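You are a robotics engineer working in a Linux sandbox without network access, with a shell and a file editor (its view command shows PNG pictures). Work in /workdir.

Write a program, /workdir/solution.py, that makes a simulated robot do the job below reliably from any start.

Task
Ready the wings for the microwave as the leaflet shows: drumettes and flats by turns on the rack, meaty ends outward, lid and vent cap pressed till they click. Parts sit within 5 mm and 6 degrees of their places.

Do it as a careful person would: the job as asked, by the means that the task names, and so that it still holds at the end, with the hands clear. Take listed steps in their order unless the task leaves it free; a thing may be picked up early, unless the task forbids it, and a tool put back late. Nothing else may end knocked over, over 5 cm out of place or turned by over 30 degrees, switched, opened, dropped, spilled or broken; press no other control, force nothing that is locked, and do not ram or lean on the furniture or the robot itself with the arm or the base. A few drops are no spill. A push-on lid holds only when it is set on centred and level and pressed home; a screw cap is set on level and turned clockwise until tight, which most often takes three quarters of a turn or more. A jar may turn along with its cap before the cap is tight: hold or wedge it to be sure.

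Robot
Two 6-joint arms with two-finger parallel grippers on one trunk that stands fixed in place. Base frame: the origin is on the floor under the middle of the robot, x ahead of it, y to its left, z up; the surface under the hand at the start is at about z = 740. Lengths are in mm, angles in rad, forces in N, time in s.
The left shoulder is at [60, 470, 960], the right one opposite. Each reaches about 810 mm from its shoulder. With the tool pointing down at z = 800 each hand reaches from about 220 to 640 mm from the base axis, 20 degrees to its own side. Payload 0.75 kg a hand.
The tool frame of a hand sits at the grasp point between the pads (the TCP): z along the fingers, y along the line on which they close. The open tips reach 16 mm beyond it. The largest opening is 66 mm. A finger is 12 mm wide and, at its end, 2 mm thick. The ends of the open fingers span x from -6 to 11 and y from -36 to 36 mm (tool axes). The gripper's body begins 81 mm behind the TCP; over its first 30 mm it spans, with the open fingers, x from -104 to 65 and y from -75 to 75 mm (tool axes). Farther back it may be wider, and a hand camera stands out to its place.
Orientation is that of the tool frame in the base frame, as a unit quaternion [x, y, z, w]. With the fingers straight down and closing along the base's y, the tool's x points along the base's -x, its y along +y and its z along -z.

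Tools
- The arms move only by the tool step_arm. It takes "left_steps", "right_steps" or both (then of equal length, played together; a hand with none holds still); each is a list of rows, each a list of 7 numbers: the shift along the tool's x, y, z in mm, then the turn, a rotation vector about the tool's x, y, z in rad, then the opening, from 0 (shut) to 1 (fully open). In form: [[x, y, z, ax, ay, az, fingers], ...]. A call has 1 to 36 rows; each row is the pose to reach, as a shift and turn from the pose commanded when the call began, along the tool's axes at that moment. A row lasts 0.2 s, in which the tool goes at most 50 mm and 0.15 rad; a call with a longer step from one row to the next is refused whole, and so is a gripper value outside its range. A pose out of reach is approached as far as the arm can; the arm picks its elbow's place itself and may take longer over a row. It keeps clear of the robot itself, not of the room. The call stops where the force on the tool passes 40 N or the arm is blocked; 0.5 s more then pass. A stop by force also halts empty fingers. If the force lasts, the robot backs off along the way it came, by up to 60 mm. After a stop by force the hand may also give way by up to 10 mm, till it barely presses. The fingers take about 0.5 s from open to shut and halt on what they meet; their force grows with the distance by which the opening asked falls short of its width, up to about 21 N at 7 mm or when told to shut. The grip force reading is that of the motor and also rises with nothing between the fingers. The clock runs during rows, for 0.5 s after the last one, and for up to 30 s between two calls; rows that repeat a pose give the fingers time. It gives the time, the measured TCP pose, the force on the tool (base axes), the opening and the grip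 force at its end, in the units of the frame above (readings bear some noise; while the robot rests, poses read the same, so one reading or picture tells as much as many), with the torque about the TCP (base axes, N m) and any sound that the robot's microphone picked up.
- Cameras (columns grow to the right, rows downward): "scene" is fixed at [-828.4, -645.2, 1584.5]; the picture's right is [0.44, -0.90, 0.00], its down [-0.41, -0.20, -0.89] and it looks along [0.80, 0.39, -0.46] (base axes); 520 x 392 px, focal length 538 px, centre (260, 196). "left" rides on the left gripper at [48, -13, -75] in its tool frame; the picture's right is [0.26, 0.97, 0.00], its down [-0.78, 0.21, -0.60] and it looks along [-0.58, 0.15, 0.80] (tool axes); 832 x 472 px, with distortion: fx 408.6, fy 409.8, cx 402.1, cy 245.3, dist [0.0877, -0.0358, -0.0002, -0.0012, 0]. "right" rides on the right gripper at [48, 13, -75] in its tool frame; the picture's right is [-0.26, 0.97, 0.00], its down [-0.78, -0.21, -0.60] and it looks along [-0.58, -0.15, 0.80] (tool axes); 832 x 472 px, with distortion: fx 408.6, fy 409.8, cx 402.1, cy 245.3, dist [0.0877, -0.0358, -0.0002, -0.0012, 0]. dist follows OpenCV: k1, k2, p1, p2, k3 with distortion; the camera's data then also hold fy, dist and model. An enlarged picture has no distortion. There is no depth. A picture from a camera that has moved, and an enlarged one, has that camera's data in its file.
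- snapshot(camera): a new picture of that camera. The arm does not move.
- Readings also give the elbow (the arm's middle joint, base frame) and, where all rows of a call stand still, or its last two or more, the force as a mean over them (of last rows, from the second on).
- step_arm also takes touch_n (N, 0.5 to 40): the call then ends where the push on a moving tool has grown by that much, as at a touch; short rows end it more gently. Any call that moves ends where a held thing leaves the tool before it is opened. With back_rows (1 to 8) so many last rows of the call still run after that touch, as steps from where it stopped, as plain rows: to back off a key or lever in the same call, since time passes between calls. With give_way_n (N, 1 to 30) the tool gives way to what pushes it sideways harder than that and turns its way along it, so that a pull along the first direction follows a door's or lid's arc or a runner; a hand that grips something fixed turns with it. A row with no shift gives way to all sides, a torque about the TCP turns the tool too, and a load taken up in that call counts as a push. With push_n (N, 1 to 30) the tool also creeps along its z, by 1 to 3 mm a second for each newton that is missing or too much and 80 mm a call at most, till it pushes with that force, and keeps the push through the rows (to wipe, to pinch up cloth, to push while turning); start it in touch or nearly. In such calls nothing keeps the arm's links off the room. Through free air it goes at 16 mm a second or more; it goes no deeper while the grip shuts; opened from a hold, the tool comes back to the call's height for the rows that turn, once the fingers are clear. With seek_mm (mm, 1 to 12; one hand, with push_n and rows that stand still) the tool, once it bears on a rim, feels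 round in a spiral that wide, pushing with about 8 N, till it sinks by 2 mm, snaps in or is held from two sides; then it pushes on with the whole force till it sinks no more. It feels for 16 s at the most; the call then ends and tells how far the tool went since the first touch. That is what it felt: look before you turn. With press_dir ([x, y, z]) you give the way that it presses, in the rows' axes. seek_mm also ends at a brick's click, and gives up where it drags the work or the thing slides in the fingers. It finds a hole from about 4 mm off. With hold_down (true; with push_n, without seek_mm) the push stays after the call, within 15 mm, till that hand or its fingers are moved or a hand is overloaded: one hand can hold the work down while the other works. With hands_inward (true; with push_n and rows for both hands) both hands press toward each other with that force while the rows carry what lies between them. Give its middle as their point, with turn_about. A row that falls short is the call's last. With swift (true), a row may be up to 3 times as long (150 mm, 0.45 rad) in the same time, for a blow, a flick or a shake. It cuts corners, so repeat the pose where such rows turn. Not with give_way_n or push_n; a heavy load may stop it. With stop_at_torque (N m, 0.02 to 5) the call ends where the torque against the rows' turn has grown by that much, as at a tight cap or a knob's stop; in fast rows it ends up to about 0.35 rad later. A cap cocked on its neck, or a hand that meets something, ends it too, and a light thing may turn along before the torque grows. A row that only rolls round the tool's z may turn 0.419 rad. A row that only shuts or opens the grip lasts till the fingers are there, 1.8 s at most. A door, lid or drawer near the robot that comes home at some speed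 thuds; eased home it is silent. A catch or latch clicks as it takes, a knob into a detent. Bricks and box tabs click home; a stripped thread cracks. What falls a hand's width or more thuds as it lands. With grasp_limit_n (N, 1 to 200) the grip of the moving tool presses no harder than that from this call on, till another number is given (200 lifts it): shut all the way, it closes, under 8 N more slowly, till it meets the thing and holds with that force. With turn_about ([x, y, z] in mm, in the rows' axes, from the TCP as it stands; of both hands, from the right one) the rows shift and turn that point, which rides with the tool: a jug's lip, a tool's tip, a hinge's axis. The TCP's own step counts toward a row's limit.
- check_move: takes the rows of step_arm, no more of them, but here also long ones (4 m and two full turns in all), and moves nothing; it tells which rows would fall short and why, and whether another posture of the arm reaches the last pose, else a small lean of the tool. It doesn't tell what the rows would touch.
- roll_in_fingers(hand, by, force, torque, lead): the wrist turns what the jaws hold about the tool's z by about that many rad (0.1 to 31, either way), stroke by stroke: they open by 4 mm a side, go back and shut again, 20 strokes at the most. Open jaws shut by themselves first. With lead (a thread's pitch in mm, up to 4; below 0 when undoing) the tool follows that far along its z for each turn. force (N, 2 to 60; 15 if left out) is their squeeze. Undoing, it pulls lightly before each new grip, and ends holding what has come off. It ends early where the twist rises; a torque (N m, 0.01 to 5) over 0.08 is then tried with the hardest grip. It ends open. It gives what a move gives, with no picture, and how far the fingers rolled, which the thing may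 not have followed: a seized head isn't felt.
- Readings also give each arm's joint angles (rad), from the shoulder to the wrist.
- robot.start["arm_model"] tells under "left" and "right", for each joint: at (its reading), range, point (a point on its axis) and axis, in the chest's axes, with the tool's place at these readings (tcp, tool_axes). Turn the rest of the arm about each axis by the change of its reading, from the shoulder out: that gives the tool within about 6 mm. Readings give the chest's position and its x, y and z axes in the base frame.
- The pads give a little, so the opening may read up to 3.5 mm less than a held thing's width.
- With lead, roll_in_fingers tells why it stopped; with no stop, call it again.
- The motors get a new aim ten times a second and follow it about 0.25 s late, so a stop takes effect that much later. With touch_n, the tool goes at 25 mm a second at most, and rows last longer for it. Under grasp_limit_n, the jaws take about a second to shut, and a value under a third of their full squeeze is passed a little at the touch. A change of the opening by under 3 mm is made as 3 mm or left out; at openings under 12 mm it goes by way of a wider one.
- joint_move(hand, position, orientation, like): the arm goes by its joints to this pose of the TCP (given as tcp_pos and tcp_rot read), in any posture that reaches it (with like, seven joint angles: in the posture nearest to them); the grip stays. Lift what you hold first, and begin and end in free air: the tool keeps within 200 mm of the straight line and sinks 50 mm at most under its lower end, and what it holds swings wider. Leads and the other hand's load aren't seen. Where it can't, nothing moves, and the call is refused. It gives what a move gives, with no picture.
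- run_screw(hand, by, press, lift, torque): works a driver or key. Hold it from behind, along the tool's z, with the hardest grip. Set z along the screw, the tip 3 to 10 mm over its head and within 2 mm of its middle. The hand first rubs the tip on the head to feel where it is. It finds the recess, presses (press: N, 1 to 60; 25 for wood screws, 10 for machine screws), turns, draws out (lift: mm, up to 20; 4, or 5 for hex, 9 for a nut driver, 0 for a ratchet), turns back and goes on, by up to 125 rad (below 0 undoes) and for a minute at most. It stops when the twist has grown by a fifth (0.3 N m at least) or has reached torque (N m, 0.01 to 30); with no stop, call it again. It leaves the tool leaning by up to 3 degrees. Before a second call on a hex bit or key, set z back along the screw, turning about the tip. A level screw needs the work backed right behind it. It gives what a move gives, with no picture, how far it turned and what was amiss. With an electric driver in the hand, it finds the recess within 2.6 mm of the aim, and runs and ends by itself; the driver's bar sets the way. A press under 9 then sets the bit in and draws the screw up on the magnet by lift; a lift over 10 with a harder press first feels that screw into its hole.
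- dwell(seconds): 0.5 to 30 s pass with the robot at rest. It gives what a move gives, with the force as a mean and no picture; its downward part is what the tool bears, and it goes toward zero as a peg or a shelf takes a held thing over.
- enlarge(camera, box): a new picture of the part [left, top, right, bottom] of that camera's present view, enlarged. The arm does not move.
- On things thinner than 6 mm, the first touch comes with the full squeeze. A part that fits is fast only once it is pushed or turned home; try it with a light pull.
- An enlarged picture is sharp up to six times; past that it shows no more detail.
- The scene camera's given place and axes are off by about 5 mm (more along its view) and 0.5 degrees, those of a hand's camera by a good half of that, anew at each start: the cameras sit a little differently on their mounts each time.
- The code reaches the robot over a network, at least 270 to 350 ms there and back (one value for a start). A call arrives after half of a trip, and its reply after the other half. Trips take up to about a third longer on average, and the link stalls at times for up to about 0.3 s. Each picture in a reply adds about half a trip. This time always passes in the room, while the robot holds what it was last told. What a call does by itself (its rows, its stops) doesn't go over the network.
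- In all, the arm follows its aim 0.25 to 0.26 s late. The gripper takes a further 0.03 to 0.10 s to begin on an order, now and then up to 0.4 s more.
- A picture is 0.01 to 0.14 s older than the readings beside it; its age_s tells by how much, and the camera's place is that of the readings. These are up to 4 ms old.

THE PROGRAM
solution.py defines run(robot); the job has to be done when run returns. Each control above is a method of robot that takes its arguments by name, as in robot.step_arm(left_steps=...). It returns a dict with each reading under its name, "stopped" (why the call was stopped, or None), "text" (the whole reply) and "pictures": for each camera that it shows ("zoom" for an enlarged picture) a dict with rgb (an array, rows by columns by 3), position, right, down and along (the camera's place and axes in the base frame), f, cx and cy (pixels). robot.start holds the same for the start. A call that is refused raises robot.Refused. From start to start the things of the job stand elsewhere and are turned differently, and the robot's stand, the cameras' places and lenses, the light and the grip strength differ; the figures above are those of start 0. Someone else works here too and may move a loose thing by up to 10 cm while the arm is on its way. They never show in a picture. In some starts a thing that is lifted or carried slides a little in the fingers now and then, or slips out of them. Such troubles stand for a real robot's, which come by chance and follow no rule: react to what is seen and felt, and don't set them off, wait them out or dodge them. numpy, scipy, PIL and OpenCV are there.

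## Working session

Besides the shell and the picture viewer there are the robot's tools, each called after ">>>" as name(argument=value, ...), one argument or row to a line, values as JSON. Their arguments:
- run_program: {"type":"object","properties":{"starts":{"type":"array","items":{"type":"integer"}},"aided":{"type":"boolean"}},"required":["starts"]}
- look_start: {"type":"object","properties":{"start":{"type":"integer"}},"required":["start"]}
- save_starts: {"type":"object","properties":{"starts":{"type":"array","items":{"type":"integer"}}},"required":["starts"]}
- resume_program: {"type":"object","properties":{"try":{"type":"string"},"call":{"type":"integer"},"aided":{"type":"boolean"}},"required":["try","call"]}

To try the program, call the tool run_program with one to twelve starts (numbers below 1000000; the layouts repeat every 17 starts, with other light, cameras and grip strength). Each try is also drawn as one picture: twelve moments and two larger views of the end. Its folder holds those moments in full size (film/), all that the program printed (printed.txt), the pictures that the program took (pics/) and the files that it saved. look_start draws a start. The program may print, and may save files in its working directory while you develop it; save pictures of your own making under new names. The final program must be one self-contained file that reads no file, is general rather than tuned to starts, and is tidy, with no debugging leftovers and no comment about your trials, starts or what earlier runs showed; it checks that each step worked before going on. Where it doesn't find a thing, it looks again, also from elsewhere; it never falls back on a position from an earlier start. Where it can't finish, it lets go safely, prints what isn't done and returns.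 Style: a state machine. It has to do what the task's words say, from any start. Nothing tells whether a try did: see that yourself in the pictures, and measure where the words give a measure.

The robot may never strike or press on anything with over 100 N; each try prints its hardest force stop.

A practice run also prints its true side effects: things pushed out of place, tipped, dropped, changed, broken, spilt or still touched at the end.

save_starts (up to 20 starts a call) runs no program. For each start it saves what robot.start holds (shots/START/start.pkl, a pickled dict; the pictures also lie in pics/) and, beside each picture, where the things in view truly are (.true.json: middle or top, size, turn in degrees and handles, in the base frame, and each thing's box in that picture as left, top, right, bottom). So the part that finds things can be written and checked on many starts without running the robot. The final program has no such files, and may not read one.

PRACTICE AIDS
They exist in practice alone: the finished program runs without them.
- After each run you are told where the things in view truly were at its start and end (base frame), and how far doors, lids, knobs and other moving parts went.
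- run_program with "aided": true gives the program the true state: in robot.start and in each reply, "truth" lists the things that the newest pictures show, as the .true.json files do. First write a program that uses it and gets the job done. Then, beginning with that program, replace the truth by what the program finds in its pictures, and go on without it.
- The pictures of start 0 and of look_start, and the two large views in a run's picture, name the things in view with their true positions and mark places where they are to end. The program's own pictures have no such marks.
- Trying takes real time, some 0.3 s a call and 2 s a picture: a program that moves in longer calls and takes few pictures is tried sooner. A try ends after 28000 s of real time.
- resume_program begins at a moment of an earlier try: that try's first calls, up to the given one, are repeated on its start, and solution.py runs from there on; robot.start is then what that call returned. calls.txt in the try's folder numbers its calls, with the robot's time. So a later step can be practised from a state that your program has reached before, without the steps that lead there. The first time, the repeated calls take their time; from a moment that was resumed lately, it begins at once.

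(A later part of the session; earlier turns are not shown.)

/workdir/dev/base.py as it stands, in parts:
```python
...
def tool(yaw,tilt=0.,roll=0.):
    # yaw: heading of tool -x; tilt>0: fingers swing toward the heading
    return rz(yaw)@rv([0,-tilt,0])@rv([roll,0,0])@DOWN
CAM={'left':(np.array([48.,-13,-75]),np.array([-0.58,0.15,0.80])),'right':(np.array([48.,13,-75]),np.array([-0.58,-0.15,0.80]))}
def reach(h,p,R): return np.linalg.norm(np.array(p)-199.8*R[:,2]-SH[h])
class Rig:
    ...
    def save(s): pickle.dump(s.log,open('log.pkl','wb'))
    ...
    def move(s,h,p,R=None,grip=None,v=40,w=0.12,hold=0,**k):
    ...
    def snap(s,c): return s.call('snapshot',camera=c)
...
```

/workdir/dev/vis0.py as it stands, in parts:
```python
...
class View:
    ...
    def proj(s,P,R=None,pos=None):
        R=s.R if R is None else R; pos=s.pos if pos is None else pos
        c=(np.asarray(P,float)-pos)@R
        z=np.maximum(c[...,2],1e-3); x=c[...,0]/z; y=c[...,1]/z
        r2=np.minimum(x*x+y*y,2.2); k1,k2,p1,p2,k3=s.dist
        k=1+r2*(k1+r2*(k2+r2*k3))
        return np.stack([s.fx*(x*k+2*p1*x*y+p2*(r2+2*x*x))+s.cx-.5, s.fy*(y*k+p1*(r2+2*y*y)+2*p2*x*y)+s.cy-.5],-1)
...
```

View /tmp/a.png

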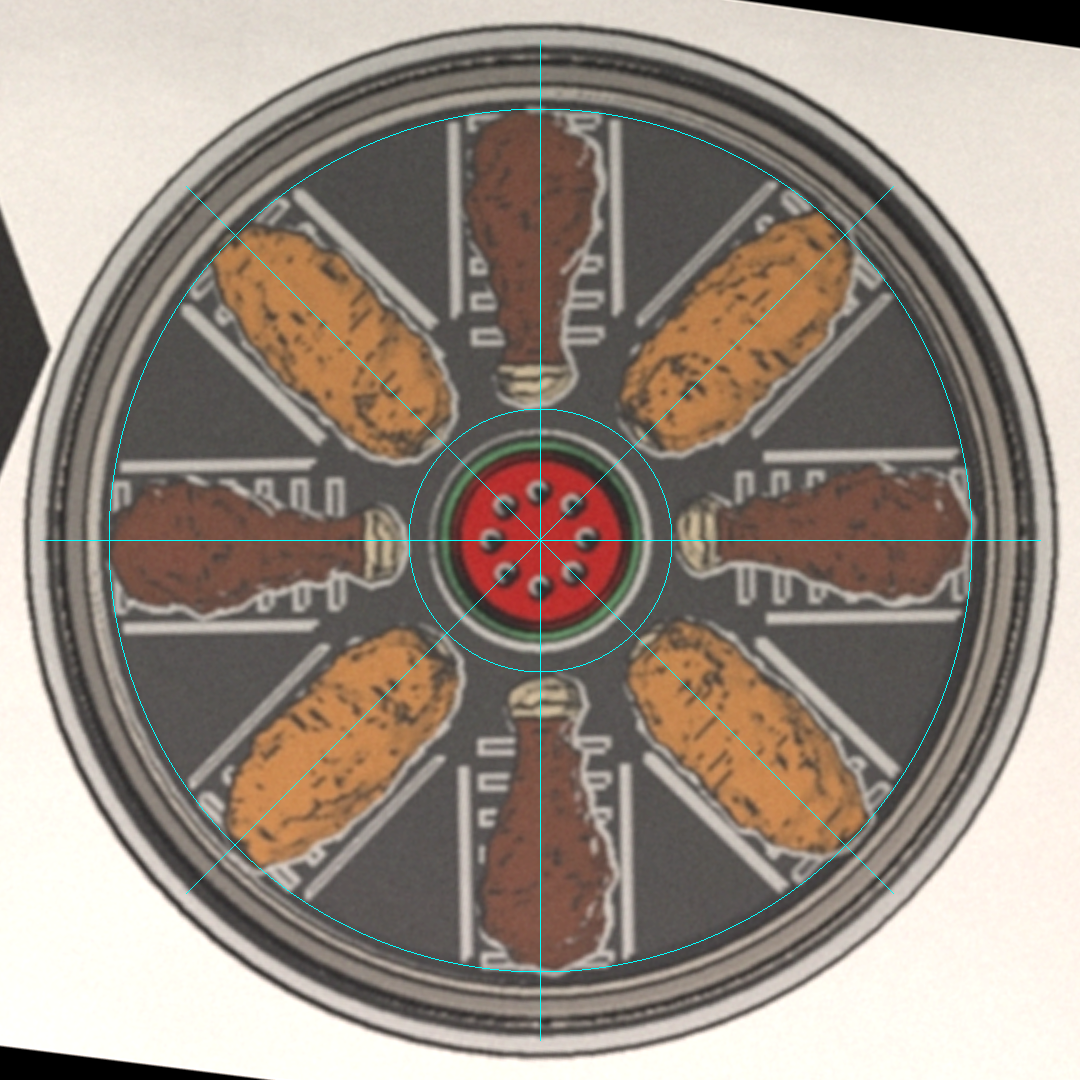

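```bash
cd /workdir/dev && cat >> vis0.py <<'E'
from scipy.ndimage import map_coordinates, gaussian_filter
from scipy.optimize import least_squares
from PIL import Image
def posed(v,x,piv=None):
    piv=v.pos if piv is None else piv
    Q=Rot.from_rotvec(x[:3]).as_matrix()
    return Q@v.R, piv+Q@(v.pos-piv)+x[3:6]
def search(img,uv,n,rng,kind,step=.5,wid=None):
    """kind: +1 brighter along n, -1 darker along n, 0 either, 2 ridge"""
    t=np.arange(-rng,rng+1e-6,step)
    tg=np.c_[-n[:,1],n[:,0]]
    pr=0
    for o in (-1.5,0,1.5):
        q=uv[:,None]+o*tg[:,None]+t[None,:,None]*n[:,None]
        pr=pr+map_coordinates(img,[q[...,1],q[...,0]],order=1,mode='nearest')/3
    g=np.gradient(pr,step,axis=1)
    sc=g*kind[:,None]; sc[kind==0]=np.abs(g[kind==0])
    j=np.argmax(sc[:,1:-1],1)+1; i=np.arange(len(j))
    a,b,c=sc[i,j-1],sc[i,j],sc[i,j+1]
    d=np.clip(.5*(a-c)/np.minimum(a-2*b+c,-1e-9),-1,1)
    return t[j]+d*step,b
def normals(v,P,T,R,pos,out):
    uv=v.proj(P,R,pos); t=v.proj(P+T*.2,R,pos)-uv; t/=np.linalg.norm(t,axis=1)[:,None]+1e-12
    n=np.c_[t[:,1],-t[:,0]]
    o=v.proj(P+out*.2,R,pos)-uv
    n*=np.sign((o*n).sum(1))[:,None]
    return uv,n
def ring(c,r,z,n=120):
    a=np.linspace(0,2*np.pi,n,endpoint=False); o=np.c_[np.cos(a),np.sin(a),0*a]
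    return np.array([c[0],c[1],z])+r*o,np.c_[-o[:,1],o[:,0],0*a],o
def rectify(v,R,pos,c,z,half,S,yaw=0):
    t=(np.arange(int(2*half*S))+.5)/S-half
    X,Y=np.meshgrid(t,-t); ca,sa=np.cos(yaw),np.sin(yaw)
    P=np.stack([c[0]+ca*X-sa*Y,c[1]+sa*X+ca*Y,np.full_like(X,z)],-1)
    uv=v.proj(P,R,pos).astype(np.float32)
    return cv2.remap(v.rgb,uv[...,0],uv[...,1],cv2.INTER_CUBIC)
def views(run):
    L=pickle.load(open(run+'/log.pkl','rb')); out=[]; last=None
    for n,k,r in L:
        if 'left_tcp_pos' in r: last=r
        for c,p in r['pictures'].items():
            v=View(p); v.kind=c; v.cam=k['camera'] if c=='zoom' else c; v.read=last; v.truth=r.get('truth'); out.append(v)
    return out
E
cat > o3.py <<'E'
from vis0 import *
V=[v for v in views('../runs/005_start16') if v.kind=='zoom']
c=np.array([558,290.])
ims=[]
for v in [V[0],V[4]]:
    f=v.rgb.astype(float); gr=gaussian_filter(f[...,1]-f[...,0],1)
    x=np.zeros(6)
    P,T,O=ring(c,112,743,200)
    for rng in (70,30,10,4,3):
        R,pos=posed(v,x); uv,n=normals(v,P,T,R,pos,O)
        d,s=search(gr,uv,n,rng,np.ones(len(P))); ok=(s>2)&(uv[:,1]>3)
        tg=uv+d[:,None]*n
        fn=lambda x:np.r_[((v.proj(P[ok],*posed(v,x))-tg[ok])*n[ok]).sum(1),x[:3]/.05,x[3:]/8]
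        x=least_squares(fn,x,loss='cauchy',f_scale=max(.5,rng/8),x_scale=[.01]*3+[3]*3).x
    print(np.degrees(x[:3]),x[3:],np.median(np.abs(fn(x))))
    R,pos=posed(v,x)
    o=np.clip(rectify(v,R,pos,c,743,120,4)*2.,0,255).astype(np.uint8)
    ims.append(o)
Image.fromarray(np.hstack(ims)).save('/tmp/a.png')
E
python3 o3.py
```

```text
[ 4.74 -1.91 -0.77] [ 1.56 -4.61 -1.39] 0.07142525507516008
[ 4.67 -0.49 -0.43] [-0.4  -7.81  4.09] 0.09087071096717617
```

View /tmp/a.png

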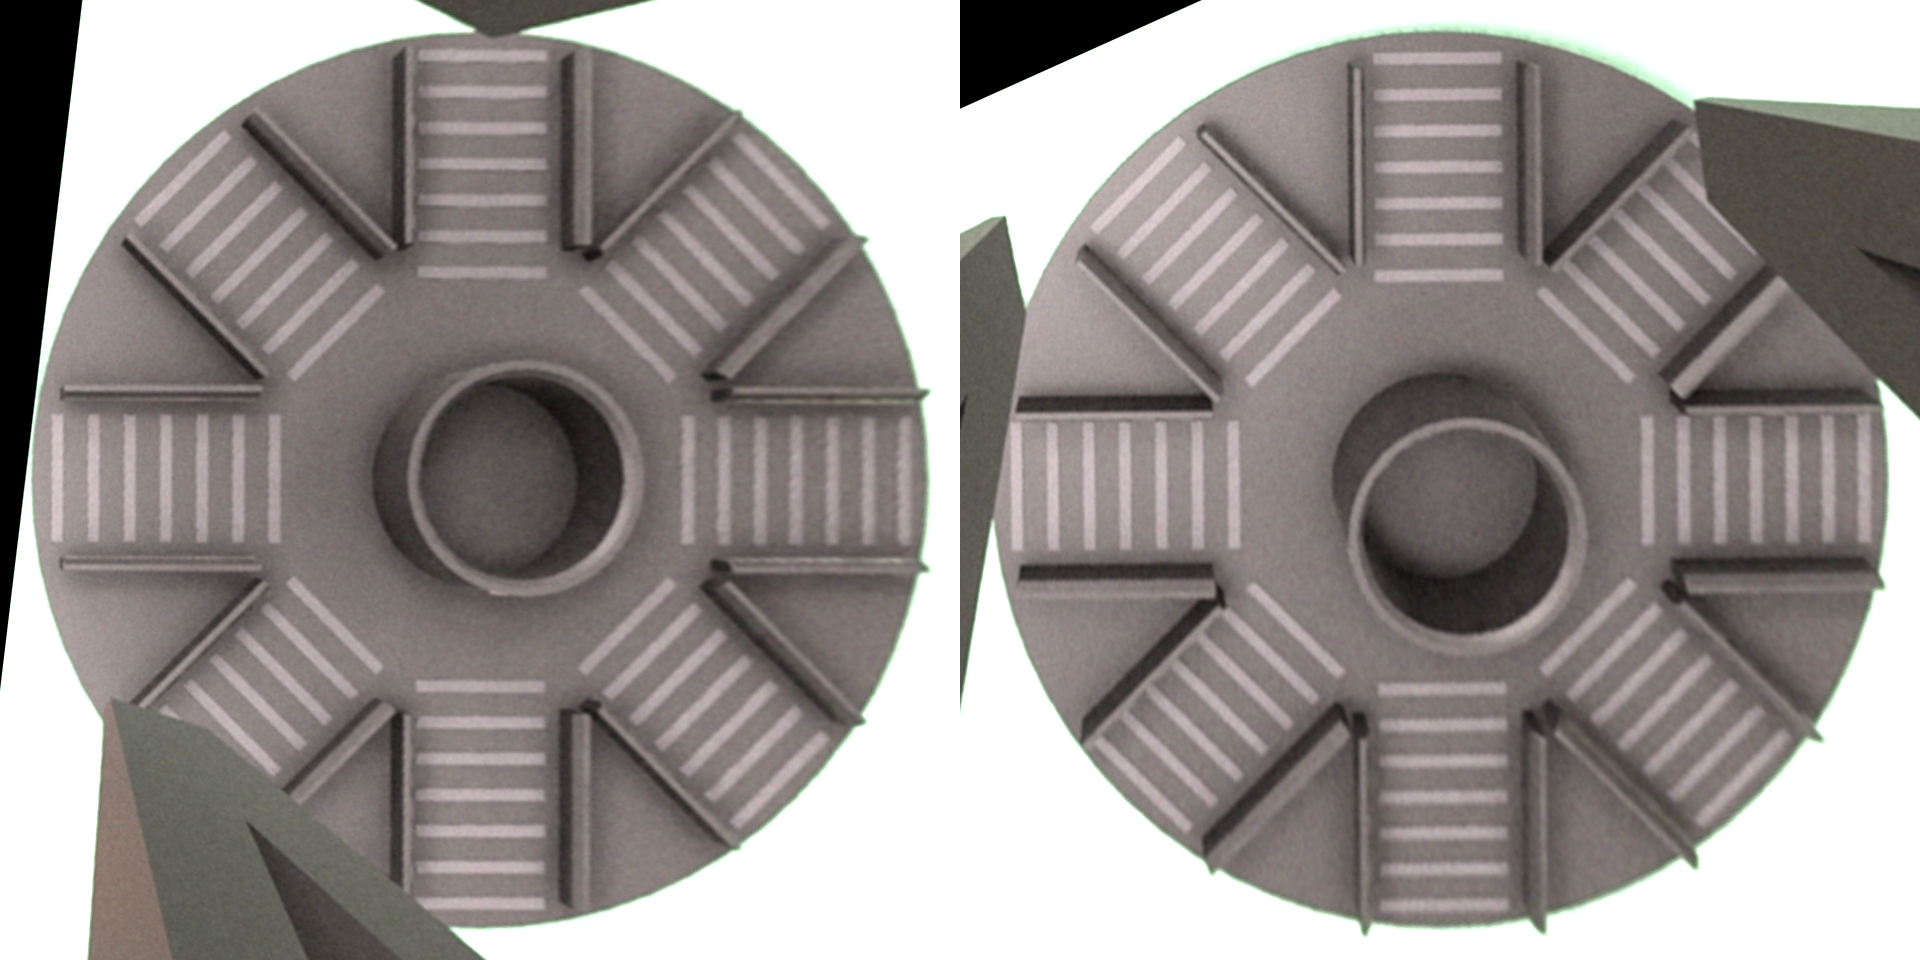

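```bash
cd /workdir/dev && cat > t4.py <<'E'
def run(robot):
    g=Rig(robot)
    D=np.radians
    T={t['name']:np.array(t['centre']) for t in robot.start['truth']}
    rng=np.random.default_rng(1)
    try:
        g.move('right',[300,-300,1050],tool(0,0))
        P=T['crisping rack']*[1,1,0]+[0,0,744]
        poses=[]
        while len(poses)<36:
            yaw=rng.uniform(-150,120); tilt=rng.uniform(-25,40); roll=rng.uniform(-10,10); dist=rng.uniform(170,380)
            R=tool(D(yaw),D(tilt),D(roll)); c,al=CAM['left']
            d=al+rng.uniform(0,.3)*np.array([0.78,-.2,0.6]); d/=np.linalg.norm(d)
            p=P-R@(c+d*dist)
            if reach('left',p,R)<590 and p[2]>830 and p[0]<560 and p[0]>260: poses.append((yaw,p,R))
        poses=sorted(poses[:18],key=lambda t:t[0])+sorted(poses[18:],key=lambda t:-t[0])
        for i,(yaw,p,R) in enumerate(poses):
            g.move('left',p,R,hold=2); g.snap('left')
            if i%6==5:
                for d in ([0,0,15],[0,0,0],[0,15,0],[0,0,0]):
                    g.move('left',p+d,R,hold=2); g.snap('left')
    finally:
        g.save()
E
cat base.py t4.py > ../solution.py
```

```text
(no output)
```

>>> run_program(
  starts=[16,33,50],
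  aided=true,
)

```text
start 16: the program ran to its end; ended at 147 s after 121 calls; force stops 0; side effects: none; picture: runs/008_start16/film.png
truly, at the start (base frame, mm): round baking dish middle [540.0, -3.0, 755.0], turned -85.0 degrees; crisping rack middle [558.0, 290.0, 752.0], turned -90.0 degrees; barbecue drumette middle [281.0, 424.0, 762.0], turned 0.0 degrees; honey wing flat middle [369.0, 353.0, 760.0], turned -7.0 degrees; barbecue drumette middle [266.0, 233.0, 762.0], turned 174.0 degrees; honey wing flat middle [364.0, 290.0, 760.0], turned -2.0 degrees; barbecue drumette middle [275.0, 361.0, 762.0], turned 179.0 degrees; honey wing flat middle [374.0, 417.0, 760.0], turned -9.0 degrees; barbecue drumette middle [272.0, 296.0, 762.0], turned 1.0 degrees; honey wing flat middle [360.0, 225.0, 760.0], turned 172.0 degrees; sauce pot middle [465.0, -217.0, 764.0], turned 105.0 degrees; splash cover middle [550.0, -419.0, 787.0], turned -100.0 degrees; sauce pot lid middle [344.0, -90.0, 751.0], turned 134.0 degrees; vent cap middle [304.0, -299.0, 748.0], turned 19.0 degrees; wing pan middle [320.0, 325.0, 747.0], turned -94.0 degrees
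truly, at the end (base frame, mm): round baking dish middle [540.0, -3.0, 755.0], turned -85.0 degrees; crisping rack middle [558.0, 290.0, 752.0], turned -90.0 degrees; barbecue drumette middle [281.0, 424.0, 762.0], turned 0.0 degrees; honey wing flat middle [369.0, 353.0, 760.0], turned -7.0 degrees; barbecue drumette middle [266.0, 233.0, 762.0], turned 174.0 degrees; honey wing flat middle [364.0, 290.0, 760.0], turned -2.0 degrees; barbecue drumette middle [275.0, 361.0, 762.0], turned 179.0 degrees; honey wing flat middle [374.0, 417.0, 760.0], turned -9.0 degrees; barbecue drumette middle [272.0, 296.0, 762.0], turned 1.0 degrees; honey wing flat middle [360.0, 225.0, 760.0], turned 172.0 degrees; sauce pot middle [465.0, -217.0, 764.0], turned 105.0 degrees; splash cover middle [550.0, -419.0, 787.0], turned -100.0 degrees; sauce pot lid middle [344.0, -90.0, 751.0], turned 134.0 degrees; vent cap middle [304.0, -299.0, 748.0], turned 19.0 degrees; wing pan middle [320.0, 325.0, 747.0], turned -94.0 degrees; leaflet middle [817.0, 70.0, 873.0], turned -97.0 degrees
w 66.0 0.1 stop None ['head pan, tilt: [-0.171, 0.913]']
left cmd [486.99 334.81 846.91] err [-5.09 -5.11 -7.41] [ 0.5   0.88 -0.48] F [9.2, -3.1, -2.3] w 66.0 0.0 stop None ['head pan, tilt: [-0.171, 0.913]']
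left cmd [486.67 365.82 858.84] err [-4.47 -5.22 -7.34] [ 0.17  1.05 -0.32] F [8.4, -1.4, -3.2] w 66.0 0.1 stop None ['head pan, tilt: [-0.171, 0.913]']
left cmd [486.67 365.82 873.84] err [-9.07 -5.22 -9.14] [ 0.13  1.37 -0.89] F [2.1, -0.6, -4.3] w 66.0 0.1 stop None ['head pan, tilt: [-0.171, 0.913]']
left cmd [486.67 365.82 858.84] err [-3.57 -5.42  2.56] [ 0.04 -0.22 -0.69] F [1.0, -0.7, 3.2] w 66.0 0.0 stop None ['head pan, tilt: [-0.171, 0.913]']
left cmd [486.67 380.82 858.84] err [-2.57 -4.72  1.06] [ 0.02 -0.18 -0.44] F [1.9, -0.2, 1.9] w 66.0 0.0 stop None ['head pan, tilt: [-0.171, 0.913]']
left cmd [486.67 365.82 858.84] err [-4.57 -2.22  0.96] [ 0.01  0.05 -0.63] F [-3.1, -0.1, 2.3] w 66.0 0.1 stop None ['head pan, tilt: [-0.171, 0.913]']
left cmd [350.87 461.23 841.  ] err [-2.37 -5.73 -2.8 ] [-0.43  0.08 -0.91] F [4.2, 0.7, -2.5] w 66.0 0.0 stop None ['head pan, tilt: [-0.171, 0.913]']
left cmd [465.75 502.2  860.89] err [-4.85 -7.5  -2.09] [-0.59  0.13 -0.95] F [-6.4, -3.1, 1.4] w 66.0 0.1 stop None ['head pan, tilt: [-0.171, 0.913]']
left cmd [505.83 392.3  889.21] err [-6.93 -3.7  -2.41] [-0.19  0.17 -0.68] F [-7.4, 1.5, 0.2] w 66.0 0.0 stop None ['head pan, tilt: [-0.171, 0.913]']
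left cmd [508.43 371.66 841.06] err [-2.53 -3.86  2.34] [-0.08 -0.26 -0.2 ] F [1.3, -0.8, 3.3] w 66.0 0.1 stop None ['head pan, tilt: [-0.171, 0.913]']
left cmd [553.44 354.74 971.7 ] err [-6.64 -2.34 -3.  ] [-0.06  0.41 -0.46] F [-13.9, 3.7, -2.7] w 66.0 0.1 stop None ['head pan, tilt: [-0.171, 0.913]']
left cmd [543.46 365.29 969.67] err [-3.86 -4.89 -9.27] [ 0.03  1.31 -0.31] F [9.9, -3.3, 0.1] w 66.0 0.1 stop None ['head pan, tilt: [-0.171, 0.913]']
left cmd [543.46 365.29 984.67] err [ -7.46  -2.89 -13.97] [ 0.43  1.6  -0.38] F [2.0, 0.0, -3.9] w 66.0 0.1 stop None ['head pan, tilt: [-0.171, 0.913]']
left cmd [543.46 365.29 969.67] err [-4.86 -3.69 -2.97] [ 0.15  0.47 -0.41] F [4.9, -0.8, 1.4] w 66.0 0.1 stop None ['head pan, tilt: [-0.171, 0.913]']
left cmd [543.46 380.29 969.67] err [-3.76 -5.49 -8.37] [ 0.21  0.87 -0.27] F [8.9, -2.8, 0.6] w 66.0 0.0 stop None ['head pan, tilt: [-0.171, 0.913]']
left cmd [543.46 365.29 969.67] err [-7.26 -2.79 -6.87] [ 0.25  0.89 -0.52] F [-5.1, 1.9, -2.1] w 66.0 0.0 stop None ['head pan, tilt: [-0.171, 0.913]']

start 33: the program ran to its end; ended at 152 s after 121 calls; force stops 0; side effects: none; picture: runs/008_start33/film.png
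truly, at the start (base frame, mm): round baking dish middle [540.0, -3.0, 755.0], turned -85.0 degrees; crisping rack middle [558.0, 290.0, 752.0], turned -90.0 degrees; barbecue drumette middle [281.0, 424.0, 762.0], turned 0.0 degrees; honey wing flat middle [369.0, 353.0, 760.0], turned -7.0 degrees; barbecue drumette middle [266.0, 233.0, 762.0], turned 174.0 degrees; honey wing flat middle [364.0, 290.0, 760.0], turned -2.0 degrees; barbecue drumette middle [275.0, 361.0, 762.0], turned 179.0 degrees; honey wing flat middle [374.0, 417.0, 760.0], turned -9.0 degrees; barbecue drumette middle [272.0, 296.0, 762.0], turned 1.0 degrees; honey wing flat middle [360.0, 225.0, 760.0], turned 172.0 degrees; sauce pot middle [465.0, -217.0, 764.0], turned 105.0 degrees; splash cover middle [550.0, -419.0, 787.0], turned -100.0 degrees; sauce pot lid middle [344.0, -90.0, 751.0], turned 134.0 degrees; vent cap middle [304.0, -299.0, 748.0], turned 19.0 degrees; wing pan middle [320.0, 325.0, 747.0], turned -94.0 degrees
truly, at the end (base frame, mm): round baking dish middle [540.0, -3.0, 755.0], turned -85.0 degrees; crisping rack middle [585.0, 235.0, 752.0], turned -90.0 degrees; barbecue drumette middle [281.0, 424.0, 762.0], turned 0.0 degrees; honey wing flat middle [369.0, 353.0, 760.0], turned -7.0 degrees; barbecue drumette middle [266.0, 233.0, 762.0], turned 174.0 degrees; honey wing flat middle [364.0, 290.0, 760.0], turned -2.0 degrees; barbecue drumette middle [275.0, 361.0, 762.0], turned 179.0 degrees; honey wing flat middle [374.0, 417.0, 760.0], turned -9.0 degrees; barbecue drumette middle [272.0, 296.0, 762.0], turned 1.0 degrees; honey wing flat middle [360.0, 225.0, 760.0], turned 172.0 degrees; sauce pot middle [465.0, -217.0, 764.0], turned 105.0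 degrees; splash cover middle [550.0, -419.0, 787.0], turned -100.0 degrees; sauce pot lid middle [344.0, -90.0, 751.0], turned 134.0 degrees; vent cap middle [304.0, -299.0, 748.0], turned 19.0 degrees; wing pan middle [320.0, 325.0, 747.0], turned -94.0 degrees; leaflet middle [817.0, 70.0, 873.0], turned -97.0 degrees
.1, -3.5, -4.1] w 65.9 0.0 stop None ['head pan, tilt: [-0.058, 0.827]']
left cmd [486.99 334.81 846.91] err [ 0.01 -0.91 -3.31] [0.07 0.58 0.01] F [8.1, -3.6, -3.6] w 65.9 0.1 stop None ['head pan, tilt: [-0.058, 0.827]']
left cmd [486.67 365.82 858.84] err [ 0.53 -0.72 -2.94] [0.1  0.51 0.24] F [6.0, -1.4, -3.5] w 65.9 0.0 stop None ['head pan, tilt: [-0.058, 0.827]']
left cmd [486.67 365.82 873.84] err [-3.27 -0.62 -6.64] [ 0.    0.76 -0.07] F [2.6, -0.5, -4.6] w 65.9 0.1 stop None ['head pan, tilt: [-0.058, 0.827]']
left cmd [486.67 365.82 858.84] err [ 1.13 -0.52  5.46] [-0.12 -0.53  0.34] F [0.7, 0.0, 2.8] w 65.9 0.1 stop None ['head pan, tilt: [-0.058, 0.827]']
left cmd [486.67 380.82 858.84] err [ 1.13 -3.02  3.26] [-0.11 -0.54  0.23] F [1.3, -0.3, 1.8] w 65.9 0.3 stop None ['head pan, tilt: [-0.058, 0.827]']
left cmd [486.67 365.82 858.84] err [-1.57 -0.02  3.16] [-0.22 -0.27  0.03] F [0.4, 0.6, 0.7] w 65.9 0.1 stop None ['head pan, tilt: [-0.058, 0.827]']
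left cmd [350.87 461.23 841.  ] err [ 3.83 -1.43  3.4 ] [-0.63 -0.22  0.03] F [5.7, 0.9, -3.3] w 65.9 0.1 stop None ['head pan, tilt: [-0.058, 0.827]']
left cmd [465.75 502.2  860.89] err [-0.75 -2.7   2.71] [-0.77 -0.49  0.06] F [-6.6, -3.4, 1.6] w 65.9 0.1 stop None ['head pan, tilt: [-0.058, 0.827]']
left cmd [505.83 392.3  889.21] err [ 0.77 -0.3   0.29] [-0.26 -0.02  0.08] F [-2.1, -0.2, 0.8] w 65.9 0.0 stop None ['head pan, tilt: [-0.058, 0.827]']
left cmd [508.43 371.66 841.06] err [ 2.77 -0.56  4.34] [-0.32 -0.49  0.22] F [1.2, -0.9, 3.3] w 65.9 0.1 stop None ['head pan, tilt: [-0.058, 0.827]']
left cmd [553.44 354.74 971.7 ] err [0.36 3.56 0.4 ] [-0.31 -0.13 -0.06] F [-15.1, 4.2, -3.5] w 65.9 0.1 stop None ['head pan, tilt: [-0.058, 0.827]']
left cmd [543.46 365.29 969.67] err [ 1.14 -0.49 -6.07] [-0.17  0.85  0.4 ] F [9.6, -3.0, 0.8] w 65.9 0.0 stop None ['head pan, tilt: [-0.058, 0.827]']
left cmd [543.46 365.29 984.67] err [ -1.46   0.71 -11.27] [0.2  1.25 0.23] F [0.5, 0.4, -4.1] w 65.9 0.0 stop None ['head pan, tilt: [-0.058, 0.827]']
left cmd [543.46 365.29 969.67] err [ 0.44 -0.49 -1.17] [-0.06  0.26 -0.2 ] F [6.9, -2.4, 1.2] w 65.9 0.0 stop None ['head pan, tilt: [-0.058, 0.827]']
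left cmd [543.46 380.29 969.67] err [ 0.24 -1.49 -5.57] [0.06 0.68 0.22] F [7.2, -2.4, -0.5] w 65.9 0.0 stop None ['head pan, tilt: [-0.058, 0.827]']
left cmd [543.46 365.29 969.67] err [-1.56  1.81 -1.67] [-0.08  0.51  0.03] F [-5.9, 1.8, -2.1] w 65.9 0.1 stop None ['head pan, tilt: [-0.058, 0.827]']

start 50: the program ran to its end; ended at 148 s after 121 calls; force stops 0; side effects: none; picture: runs/008_start50/film.png
truly, at the start (base frame, mm): round baking dish middle [540.0, -3.0, 755.0], turned -85.0 degrees; crisping rack middle [558.0, 290.0, 752.0], turned -90.0 degrees; barbecue drumette middle [281.0, 424.0, 762.0], turned 0.0 degrees; honey wing flat middle [369.0, 353.0, 760.0], turned -7.0 degrees; barbecue drumette middle [266.0, 233.0, 762.0], turned 174.0 degrees; honey wing flat middle [364.0, 290.0, 760.0], turned -2.0 degrees; barbecue drumette middle [275.0, 361.0, 762.0], turned 179.0 degrees; honey wing flat middle [374.0, 417.0, 760.0], turned -9.0 degrees; barbecue drumette middle [272.0, 296.0, 762.0], turned 1.0 degrees; honey wing flat middle [360.0, 225.0, 760.0], turned 172.0 degrees; sauce pot middle [465.0, -217.0, 764.0], turned 105.0 degrees; splash cover middle [550.0, -419.0, 787.0], turned -100.0 degrees; sauce pot lid middle [344.0, -90.0, 751.0], turned 134.0 degrees; vent cap middle [304.0, -299.0, 748.0], turned 19.0 degrees; wing pan middle [320.0, 325.0, 747.0], turned -94.0 degrees
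truly, at the end (base frame, mm): round baking dish middle [540.0, -3.0, 755.0], turned -85.0 degrees; crisping rack middle [558.0, 290.0, 752.0], turned -90.0 degrees; barbecue drumette middle [281.0, 424.0, 762.0], turned 0.0 degrees; honey wing flat middle [369.0, 353.0, 760.0], turned -7.0 degrees; barbecue drumette middle [266.0, 233.0, 762.0], turned 174.0 degrees; honey wing flat middle [364.0, 290.0, 760.0], turned -2.0 degrees; barbecue drumette middle [275.0, 361.0, 762.0], turned 179.0 degrees; honey wing flat middle [374.0, 417.0, 760.0], turned -9.0 degrees; barbecue drumette middle [272.0, 296.0, 762.0], turned 1.0 degrees; honey wing flat middle [360.0, 225.0, 760.0], turned 172.0 degrees; sauce pot middle [465.0, -217.0, 764.0], turned 105.0 degrees; splash cover middle [550.0, -419.0, 787.0], turned -100.0 degrees; sauce pot lid middle [344.0, -90.0, 751.0], turned 134.0 degrees; vent cap middle [304.0, -299.0, 748.0], turned 19.0 degrees; wing pan middle [320.0, 325.0, 747.0], turned -94.0 degrees; leaflet middle [817.0, 70.0, 873.0], turned -97.0 degrees
87] [0.71 0.88 0.17] F [9.5, -3.8, -3.3] w 66.0 0.1 stop None ['head pan, tilt: [0.002, 0.871]']
left cmd [486.99 334.81 846.91] err [-0.89 -2.51 -4.31] [0.38 0.45 0.05] F [9.1, -3.0, -2.1] w 66.0 0.0 stop None ['head pan, tilt: [0.002, 0.871]']
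left cmd [486.67 365.82 858.84] err [-0.17  0.08 -4.74] [0.1  0.51 0.24] F [6.0, -0.6, -2.2] w 66.0 0.1 stop None ['head pan, tilt: [0.002, 0.871]']
left cmd [486.67 365.82 873.84] err [-5.37  0.18 -7.64] [ 0.05  1.11 -0.23] F [0.1, -0.6, -5.1] w 66.0 0.1 stop None ['head pan, tilt: [0.002, 0.871]']
left cmd [486.67 365.82 858.84] err [0.83 0.08 4.66] [-0.09 -0.58 -0.02] F [0.7, -1.0, 3.5] w 66.0 0.0 stop None ['head pan, tilt: [0.002, 0.871]']
left cmd [486.67 380.82 858.84] err [1.33 0.98 3.16] [-0.11 -0.57  0.08] F [1.6, -0.1, 2.1] w 66.0 0.0 stop None ['head pan, tilt: [0.002, 0.871]']
left cmd [486.67 365.82 858.84] err [-1.27  2.78  1.56] [-0.17 -0.17  0.02] F [-4.7, 0.9, 1.6] w 66.0 0.0 stop None ['head pan, tilt: [0.002, 0.871]']
left cmd [350.87 461.23 841.  ] err [ 2.13 -4.33  0.2 ] [-0.5  -0.04 -0.08] F [4.9, 0.5, -3.4] w 66.0 0.1 stop None ['head pan, tilt: [0.002, 0.871]']
left cmd [465.75 502.2  860.89] err [-3.15 -5.6  -0.79] [-0.31 -0.04 -0.36] F [-7.2, -2.7, 0.6] w 66.0 0.0 stop None ['head pan, tilt: [0.002, 0.871]']
left cmd [505.83 392.3  889.21] err [-1.13  0.8  -1.91] [ 0.02  0.33 -0.11] F [-9.0, 0.6, -0.2] w 66.0 0.0 stop None ['head pan, tilt: [0.002, 0.871]']
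left cmd [508.43 371.66 841.06] err [ 5.27 -1.06  3.14] [-0.15 -0.49  0.07] F [1.4, 0.6, 3.0] w 66.0 0.1 stop None ['head pan, tilt: [0.002, 0.871]']
left cmd [553.44 354.74 971.7 ] err [-0.24  3.86 -0.7 ] [-0.1   0.45  0.19] F [-14.7, 4.3, -3.6] w 66.0 0.1 stop None ['head pan, tilt: [0.002, 0.871]']
left cmd [543.46 365.29 969.67] err [ 1.04  1.01 -7.47] [0.24 0.9  0.74] F [10.2, -2.7, -0.1] w 66.0 0.1 stop None ['head pan, tilt: [0.002, 0.871]']
left cmd [543.46 365.29 984.67] err [ -2.06   2.51 -12.07] [0.57 1.4  0.57] F [1.4, 0.0, -4.1] w 66.0 0.1 stop None ['head pan, tilt: [0.002, 0.871]']
left cmd [543.46 365.29 969.67] err [ 0.64  1.11 -0.37] [0.23 0.27 0.22] F [5.1, -1.4, 2.2] w 66.0 0.0 stop None ['head pan, tilt: [0.002, 0.871]']
left cmd [543.46 380.29 969.67] err [ 0.24 -1.19 -6.97] [0.37 0.81 0.28] F [10.2, -3.6, -0.2] w 66.0 0.0 stop None ['head pan, tilt: [0.002, 0.871]']
left cmd [543.46 365.29 969.67] err [-2.46  1.71 -4.17] [0.33 0.69 0.11] F [-5.8, 2.6, -3.0] w 66.0 0.0 stop None ['head pan, tilt: [0.002, 0.871]']
```

```bash
ls /workdir/runs
```

```text
002_start0
003_start7
004_start0
005_start16
006_start0
007_start0
007_start17
008_start16
008_start33
008_start50
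```

```bash
cd /workdir/dev && cat > o4.py <<'E'
from vis0 import *
import sys
def slats(c,yaw,z):
    P=[];T=[];O=[];K=[]
    for k in range(8):
        a=yaw+k*np.pi/4; e=np.array([np.cos(a),np.sin(a),0]); t=np.array([-e[1],e[0],0])
        for r in 52+9*np.arange(7):
            for s in (-9,0,9):
                for sg in (-1,1):
                    P.append([c[0],c[1],z]+e*(r+sg*1.5)+t*s);T.append(t);O.append(-sg*e)
    return map(np.array,(P,T,O))
def fitrack(v,c,yaw,x,mask):
    f=v.rgb.astype(float); gr=gaussian_filter(f[...,1]-f[...,0],1); gy=gaussian_filter(np.log(f.mean(2)+5),.6)*100
    P,T,O=ring(c,112,743,200)
    def vis(uv): 
        ok=(uv[:,0]>3)&(uv[:,0]<v.w-4)&(uv[:,1]>3)&(uv[:,1]<v.h-4); i=np.clip(uv.astype(int),0,[v.w-1,v.h-1]); return ok&~mask[i[:,1],i[:,0]]
    x0=x.copy()
    for rng in (25,12,6,3):
        R,pos=posed(v,x); uv,n=normals(v,P,T,R,pos,O)
        d,s=search(gr,uv,n,rng,np.ones(len(P))); tg=uv+d[:,None]*n; ok=(s>2)&vis(tg)
        fn=lambda x:np.r_[((v.proj(P[ok],*posed(v,x))-tg[ok])*n[ok]).sum(1),(x[:3]-x0[:3])/.03,(x[3:]-x0[3:])/8]
        x=least_squares(fn,x,loss='cauchy',f_scale=max(.5,rng/8),x_scale=[.01]*3+[3]*3).x
    P2,T2,O2=slats(c,yaw,743.2)
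    for rng in (2,1.5,1.5):
        R,pos=posed(v,x); uv,n=normals(v,P,T,R,pos,O)
        d,s=search(gr,uv,n,2,np.ones(len(P))); tg=uv+d[:,None]*n; ok=(s>2)&vis(tg)&(((P-[c[0],c[1],743])*(pos-P)).sum(1)<0)
        uv2,n2=normals(v,P2,T2,R,pos,O2)
        d2,s2=search(gy,uv2,n2,rng,np.ones(len(P2)),.25); tg2=uv2+d2[:,None]*n2; ok2=(s2>3)&vis(tg2)
        A=np.r_[P[ok],P2[ok2]];B=np.r_[tg[ok],tg2[ok2]];N=np.r_[n[ok],n2[ok2]]
        fn=lambda x:np.r_[((v.proj(A,*posed(v,x))-B)*N).sum(1),(x[:3]-x0[:3])/.1,(x[3:]-x0[3:])/30]
        x=least_squares(fn,x,loss='cauchy',f_scale=.4,x_scale=[.01]*3+[3]*3).x
    return x,np.median(np.abs(fn(x))),ok.sum(),ok2.sum()
for st in (16,33,50):
    V=[v for v in views(f'../runs/008_start{st}') if v.cam=='left'][1:]
    mx=np.percentile([v.rgb[...,1] for v in V],90,axis=0)
    mask=cv2.dilate((mx<100).astype(np.uint8),np.ones((9,9)))>0
    x=np.zeros(6); out=[]
    for i,v in enumerate(V):
        t=[t for t in v.truth if 'rack' in t['name']][0]
        best=None
        for trial in range(6):
            xi=x+(np.r_[np.random.randn(3)*.04,0,0,0] if trial else 0)
            r=fitrack(v,np.array(t['centre'][:2]),np.radians(t['yaw']),xi,mask)
            if best is None or r[3]/(r[1]+.3)>best[3]/(best[1]+.3): best=r
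            if i and best[1]<.3 and best[3]>120: break
        if best[1]<.35: x=best[0]
        R,pos=posed(v,best[0])
        tcp=np.array(v.read['left_tcp_pos']); Q=R@v.R.T
        print(st,i,t['centre'][:2],np.degrees(best[0][:3]),'tcp err',pos+Q@(tcp-v.pos)-tcp,np.round(best[1:],2))
        out.append(dict(q=v.read['left_joint angles'],tcp=tcp,quat=v.read['left_tcp_rot'],Rr=v.R,pr=v.pos,Rt=R,pt=pos,fit=best[1:],F=v.read['left_contact_force']))
    pickle.dump(out,open(f'err{st}.pkl','wb'))
E
python3 o4.py | awk 'NR<=60 || NR%4==0'
```

```text
16 0 [558.0, 290.0] [ 4.   -0.01 -1.23] tcp err [-1.41 -1.63 -2.13] [  0.19 116.   250.  ]
16 1 [558.0, 290.0] [ 3.85 -2.37  0.85] tcp err [2.28 0.3  2.88] [  0.14 110.   151.  ]
16 2 [558.0, 290.0] [ 3.54 -1.83 -1.42] tcp err [ 1.56 -3.08  0.98] [  0.19  95.   139.  ]
16 3 [558.0, 290.0] [ 3.74 -0.63 -1.32] tcp err [-0.64 -1.1  -1.38] [  0.11 120.   137.  ]
16 4 [558.0, 290.0] [ 4.58  0.68 -0.94] tcp err [-1.22  1.64 -2.13] [  0.16 130.   210.  ]
16 5 [558.0, 290.0] [ 5.33 -1.8   0.2 ] tcp err [ 3.43 -2.27  1.25] [  0.19 120.   229.  ]
16 6 [558.0, 290.0] [ 5.38 -1.76  0.29] tcp err [ 3.42 -2.71  1.22] [  0.17 126.   223.  ]
16 7 [558.0, 290.0] [ 5.25 -1.87  0.1 ] tcp err [ 3.27 -2.32  1.16] [  0.2 119.  223. ]
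16 8 [558.0, 290.0] [ 5.36 -1.65 -0.13] tcp err [ 3.73 -2.18  1.42] [  0.16 125.   224.  ]
16 9 [558.0, 290.0] [ 5.31 -1.84  0.05] tcp err [ 3.36 -2.37  1.25] [  0.2 121.  233. ]
16 10 [558.0, 290.0] [ 1.29  0.9  -3.69] tcp err [ -7.34 -12.24  -3.59] [ 0.19 52.   76.  ]
16 11 [558.0, 290.0] [ 5.23 -1.82 -0.34] tcp err [ 3.31 -0.81  0.01] [  0.2 111.  235. ]
16 12 [558.0, 290.0] [ 3.75 -2.14 -1.52] tcp err [ 2.84 -3.58  1.52] [  0.16  95.   174.  ]
16 13 [558.0, 290.0] [ 1.41 -1.26 -3.81] tcp err [-0.79 -7.43  0.17] [ 0.2 81.  77. ]
16 14 [558.0, 290.0] [ 1.76 -2.78 -2.8 ] tcp err [  4.22 -10.48   5.15] [  0.19  82.   128.  ]
16 15 [558.0, 290.0] [ 2.27 -3.05 -2.4 ] tcp err [  5.18 -10.06   6.46] [  0.2  69.  151. ]
16 16 [558.0, 290.0] [ 2.31 -3.11 -2.31] tcp err [ 5.43 -9.5   6.58] [  0.19  67.   146.  ]
16 17 [558.0, 290.0] [ 2.27 -3.09 -2.37] tcp err [ 5.05 -9.84  6.64] [  0.2  68.  154. ]
16 18 [558.0, 290.0] [ 2.3  -2.98 -2.52] tcp err [ 5.37 -9.83  5.94] [  0.2  70.  140. ]
16 19 [558.0, 290.0] [ 2.26 -3.05 -2.43] tcp err [  5.09 -10.     6.43] [  0.18  69.   151.  ]
16 20 [558.0, 290.0] [ 4.82 -3.1   0.25] tcp err [ 3.51 -1.77  1.38] [  0.18  82.   124.  ]
16 21 [558.0, 290.0] [ 5.32 -1.74 -0.02] tcp err [ 2.91 -0.01 -0.83] [  0.22  97.   175.  ]
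16 22 [558.0, 290.0] [ 1.66 -3.6  -1.93] tcp err [ 4.5  -7.95  6.85] [  0.22  85.   122.  ]
16 23 [558.0, 290.0] [ 4.03 -2.08 -1.36] tcp err [ 3.66 -2.77  2.2 ] [  0.15  98.   167.  ]
16 24 [558.0, 290.0] [ 5.36 -0.63 -0.47] tcp err [ 1.38  0.57 -3.62] [  0.21  97.   192.  ]
16 25 [558.0, 290.0] [ 3.69 -3.25 -0.07] tcp err [ 4.53 -1.56  3.34] [  0.14  97.   165.  ]
16 26 [558.0, 290.0] [ 3.76 -3.29  0.16] tcp err [ 4.34 -1.33  3.17] [  0.13 101.   140.  ]
16 27 [558.0, 290.0] [ 3.68 -3.3  -0.19] tcp err [ 3.54 -1.15  3.18] [  0.14 103.   159.  ]
16 28 [558.0, 290.0] [ 3.76 -3.18 -0.19] tcp err [ 4.05 -1.27  3.13] [  0.16  99.   158.  ]
16 29 [558.0, 290.0] [ 3.73 -3.22 -0.06] tcp err [ 3.87 -1.33  3.37] [  0.15 103.   150.  ]
16 30 [558.0, 290.0] [ 3.32 -3.96  0.65] tcp err [ 3.47 -4.14  7.33] [  0.15  58.   141.  ]
16 31 [558.0, 290.0] [ 4.85 -1.97 -0.09] tcp err [ 3.37  0.06 -0.17] [  0.17 120.   228.  ]
16 32 [558.0, 290.0] [ 3.8  -3.06 -0.1 ] tcp err [ 2.65 -0.42  1.19] [  0.15 115.   207.  ]
16 33 [558.0, 290.0] [ 3.23 -3.53 -0.6 ] tcp err [ 4.38 -2.61  4.14] [  0.14  96.   159.  ]
16 34 [558.0, 290.0] [ 5.62 -1.05  0.31] tcp err [ 2.47 -0.26 -3.18] [  0.2 114.  212. ]
16 35 [558.0, 290.0] [ 4.56 -2.72 -0.2 ] tcp err [ 3.72 -1.07  1.35] [  0.16 109.   153.  ]
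16 36 [558.0, 290.0] [ 4.59 -2.82  0.06] tcp err [ 3.61 -0.7   1.35] [  0.17  96.   150.  ]
16 37 [558.0, 290.0] [ 4.59 -2.74  0.04] tcp err [ 3.64 -1.33  1.28] [  0.14 107.   149.  ]
16 38 [558.0, 290.0] [ 4.62 -2.67 -0.19] tcp err [ 3.56 -0.92  1.34] [  0.16  92.   150.  ]
16 39 [558.0, 290.0] [ 4.55 -2.77  0.01] tcp err [ 3.69 -0.89  1.31] [  0.15  98.   145.  ]
16 40 [558.0, 290.0] [ 3.94 -2.01 -1.51] tcp err [ 2.26 -2.4   0.25] [  0.21 103.   224.  ]
16 41 [558.0, 290.0] [ 4.16 -2.08 -1.41] tcp err [ 3.67 -0.93  0.88] [  0.15 105.   215.  ]
16 42 [558.0, 290.0] [ 5.35 -2.4   0.13] tcp err [ 4.22 -1.69  0.99] [  0.14 139.   209.  ]
16 43 [558.0, 290.0] [ 4.07 -1.65 -1.67] tcp err [ 2.22 -1.51 -0.36] [  0.24 106.   215.  ]
16 44 [558.0, 290.0] [ 3.38 -1.02 -2.11] tcp err [-0.44 -3.96 -1.49] [  0.21 108.   232.  ]
16 45 [558.0, 290.0] [ 3.52  0.12 -2.35] tcp err [-3.93 -3.33 -3.73] [  0.19  97.   224.  ]
16 46 [558.0, 290.0] [ 3.59  0.11 -2.11] tcp err [-3.59 -2.92 -3.94] [  0.17 102.   209.  ]
16 47 [558.0, 290.0] [ 3.48  0.1  -2.19] tcp err [-3.59 -3.5  -3.84] [  0.17 104.   207.  ]
16 48 [558.0, 290.0] [ 3.55  0.25 -2.23] tcp err [-3.85 -3.47 -3.73] [  0.17  97.   222.  ]
16 49 [558.0, 290.0] [ 3.49  0.15 -2.25] tcp err [-3.7 -3.4 -4. ] [  0.17 100.   216.  ]
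16 50 [558.0, 290.0] [ 1.15  1.4  -3.99] tcp err [ -9.16 -10.42  -4.13] [  0.25  88.   113.  ]
16 51 [558.0, 290.0] [ 2.76  2.57 -2.57] tcp err [-9.55 -9.25 -8.97] [ 0.2 42.  72. ]
16 52 [558.0, 290.0] [ 4.07 -0.08 -1.49] tcp err [-1.94 -1.41 -2.32] [  0.14 102.   213.  ]
16 53 [558.0, 290.0] [ 3.39 -0.15 -2.13] tcp err [-2.54 -3.98 -2.31] [  0.18 103.   231.  ]
16 54 [558.0, 290.0] [ 4.96 -1.25  0.96] tcp err [ 1.34 -1.76  0.95] [  0.14 170.   207.  ]
16 55 [558.0, 290.0] [ 3.7  -1.53 -0.63] tcp err [ 0.42 -3.33  2.61] [  0.14 169.   198.  ]
16 56 [558.0, 290.0] [ 3.73 -1.47 -0.61] tcp err [ 0.69 -2.68  2.99] [  0.11 170.   191.  ]
16 57 [558.0, 290.0] [ 3.64 -1.51 -0.69] tcp err [ 0.72 -2.98  2.86] [  0.12 164.   194.  ]
16 58 [558.0, 290.0] [ 3.69 -1.48 -0.74] tcp err [ 0.17 -3.16  2.51] [  0.13 142.   199.  ]
16 59 [558.0, 290.0] [ 3.67 -1.51 -0.72] tcp err [ 0.67 -3.    2.82] [  0.12 166.   193.  ]
33 3 [558.0, 290.0] [ 3.75 -0.41 -1.16] tcp err [-3.    3.47  1.93] [  0.15 117.   249.  ]
33 7 [558.0, 290.0] [ 5.12 -1.79  0.3 ] tcp err [1.3  0.4  6.31] [  0.28 125.   268.  ]
33 11 [558.0, 290.0] [ 5.07 -1.86 -0.14] tcp err [-0.22  0.3   4.9 ] [  0.3 116.  266. ]
33 15 [558.0, 290.0] [ 2.01 -3.03 -2.37] tcp err [ -0.62 -12.39   6.71] [  0.19  87.   205.  ]
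33 19 [558.0, 290.0] [ 1.98 -2.98 -2.27] tcp err [ -0.78 -12.52   7.04] [  0.2  91.  199. ]
33 23 [558.0, 290.0] [ 3.73 -2.04 -1.07] tcp err [-0.07 -6.53  4.96] [  0.21  99.   187.  ]
33 27 [558.0, 290.0] [ 3.47 -3.2   0.36] tcp err [ 1.12 -6.32  5.9 ] [  0.16 101.   258.  ]
33 31 [558.0, 290.0] [ 4.72 -1.99  0.36] tcp err [ 1.   -4.63  2.95] [  0.22 123.   284.  ]
33 35 [558.0, 290.0] [ 4.41 -2.47  0.12] tcp err [-0.72 -2.11  5.3 ] [  0.23 116.   204.  ]
33 39 [558.0, 290.0] [ 4.37 -2.47  0.33] tcp err [-0.63 -2.24  5.5 ] [  0.22 101.   201.  ]
33 43 [585.0, 235.0] [ 3.95 -1.4  -1.13] tcp err [-1.87  0.54  3.48] [  0.18 101.   208.  ]
33 47 [585.0, 235.0] [ 3.61  0.45 -1.77] tcp err [-7.36  0.53 -0.91] [  0.17  85.   229.  ]
33 51 [585.0, 235.0] [ 2.97  3.04 -3.74] tcp err [-7.    2.36 -6.86] [  0.3  91.  147. ]
33 55 [585.0, 235.0] [ 3.61 -1.55 -0.36] tcp err [2.41 0.2  7.69] [  0.19 111.   206.  ]
33 59 [585.0, 235.0] [ 3.63 -1.52 -0.43] tcp err [2.78 0.33 7.87] [  0.18 110.   204.  ]
50 3 [558.0, 290.0] [ 3.96 -0.58 -1.24] tcp err [ 1.76 -1.25 -2.45] [  0.13 122.   176.  ]
50 7 [558.0, 290.0] [ 5.47 -1.76  0.19] tcp err [ 4.22 -1.46 -0.21] [  0.18 121.   240.  ]
50 11 [558.0, 290.0] [ 5.42 -1.63 -0.44] tcp err [ 3.93 -0.19 -1.23] [  0.21 111.   245.  ]
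50 15 [558.0, 290.0] [ 2.2  -2.8  -2.24] tcp err [ 5.2  -9.35  5.  ] [  0.19  75.   160.  ]
50 19 [558.0, 290.0] [ 2.22 -2.79 -2.32] tcp err [ 5.28 -9.4   4.94] [  0.19  78.   157.  ]
50 23 [558.0, 290.0] [ 3.92 -1.86 -1.24] tcp err [ 2.52 -3.17  0.62] [  0.18  96.   162.  ]
50 27 [558.0, 290.0] [ 3.58 -3.1   0.19] tcp err [ 2.82 -2.34  1.13] [  0.17 114.   183.  ]
50 31 [558.0, 290.0] [ 4.73 -1.76  0.07] tcp err [ 1.52 -0.7  -1.52] [  0.17 119.   247.  ]
50 35 [558.0, 290.0] [ 4.62 -2.42 -0.13] tcp err [ 3.4  -0.37  0.38] [  0.16 105.   156.  ]
50 39 [558.0, 290.0] [ 4.62 -2.49 -0.04] tcp err [ 3.62 -0.24  0.32] [  0.16  90.   151.  ]
50 43 [558.0, 290.0] [ 4.29 -1.41 -1.61] tcp err [ 3.37 -0.79 -1.51] [  0.24 107.   233.  ]
50 47 [558.0, 290.0] [ 3.71  0.23 -2.16] tcp err [-2.05 -3.72 -5.77] [  0.19 106.   230.  ]
50 51 [558.0, 290.0] [ 3.12  2.86 -2.93] tcp err [-6.4  -8.16 -8.97] [ 0.2 49.  70. ]
50 55 [558.0, 290.0] [ 3.76 -1.68 -0.47] tcp err [ 3.75 -5.27  1.93] [  0.12 179.   212.  ]
50 59 [558.0, 290.0] [ 3.75 -1.72 -0.61] tcp err [ 3.75 -5.18  2.11] [  0.12 180.   207.  ]
```

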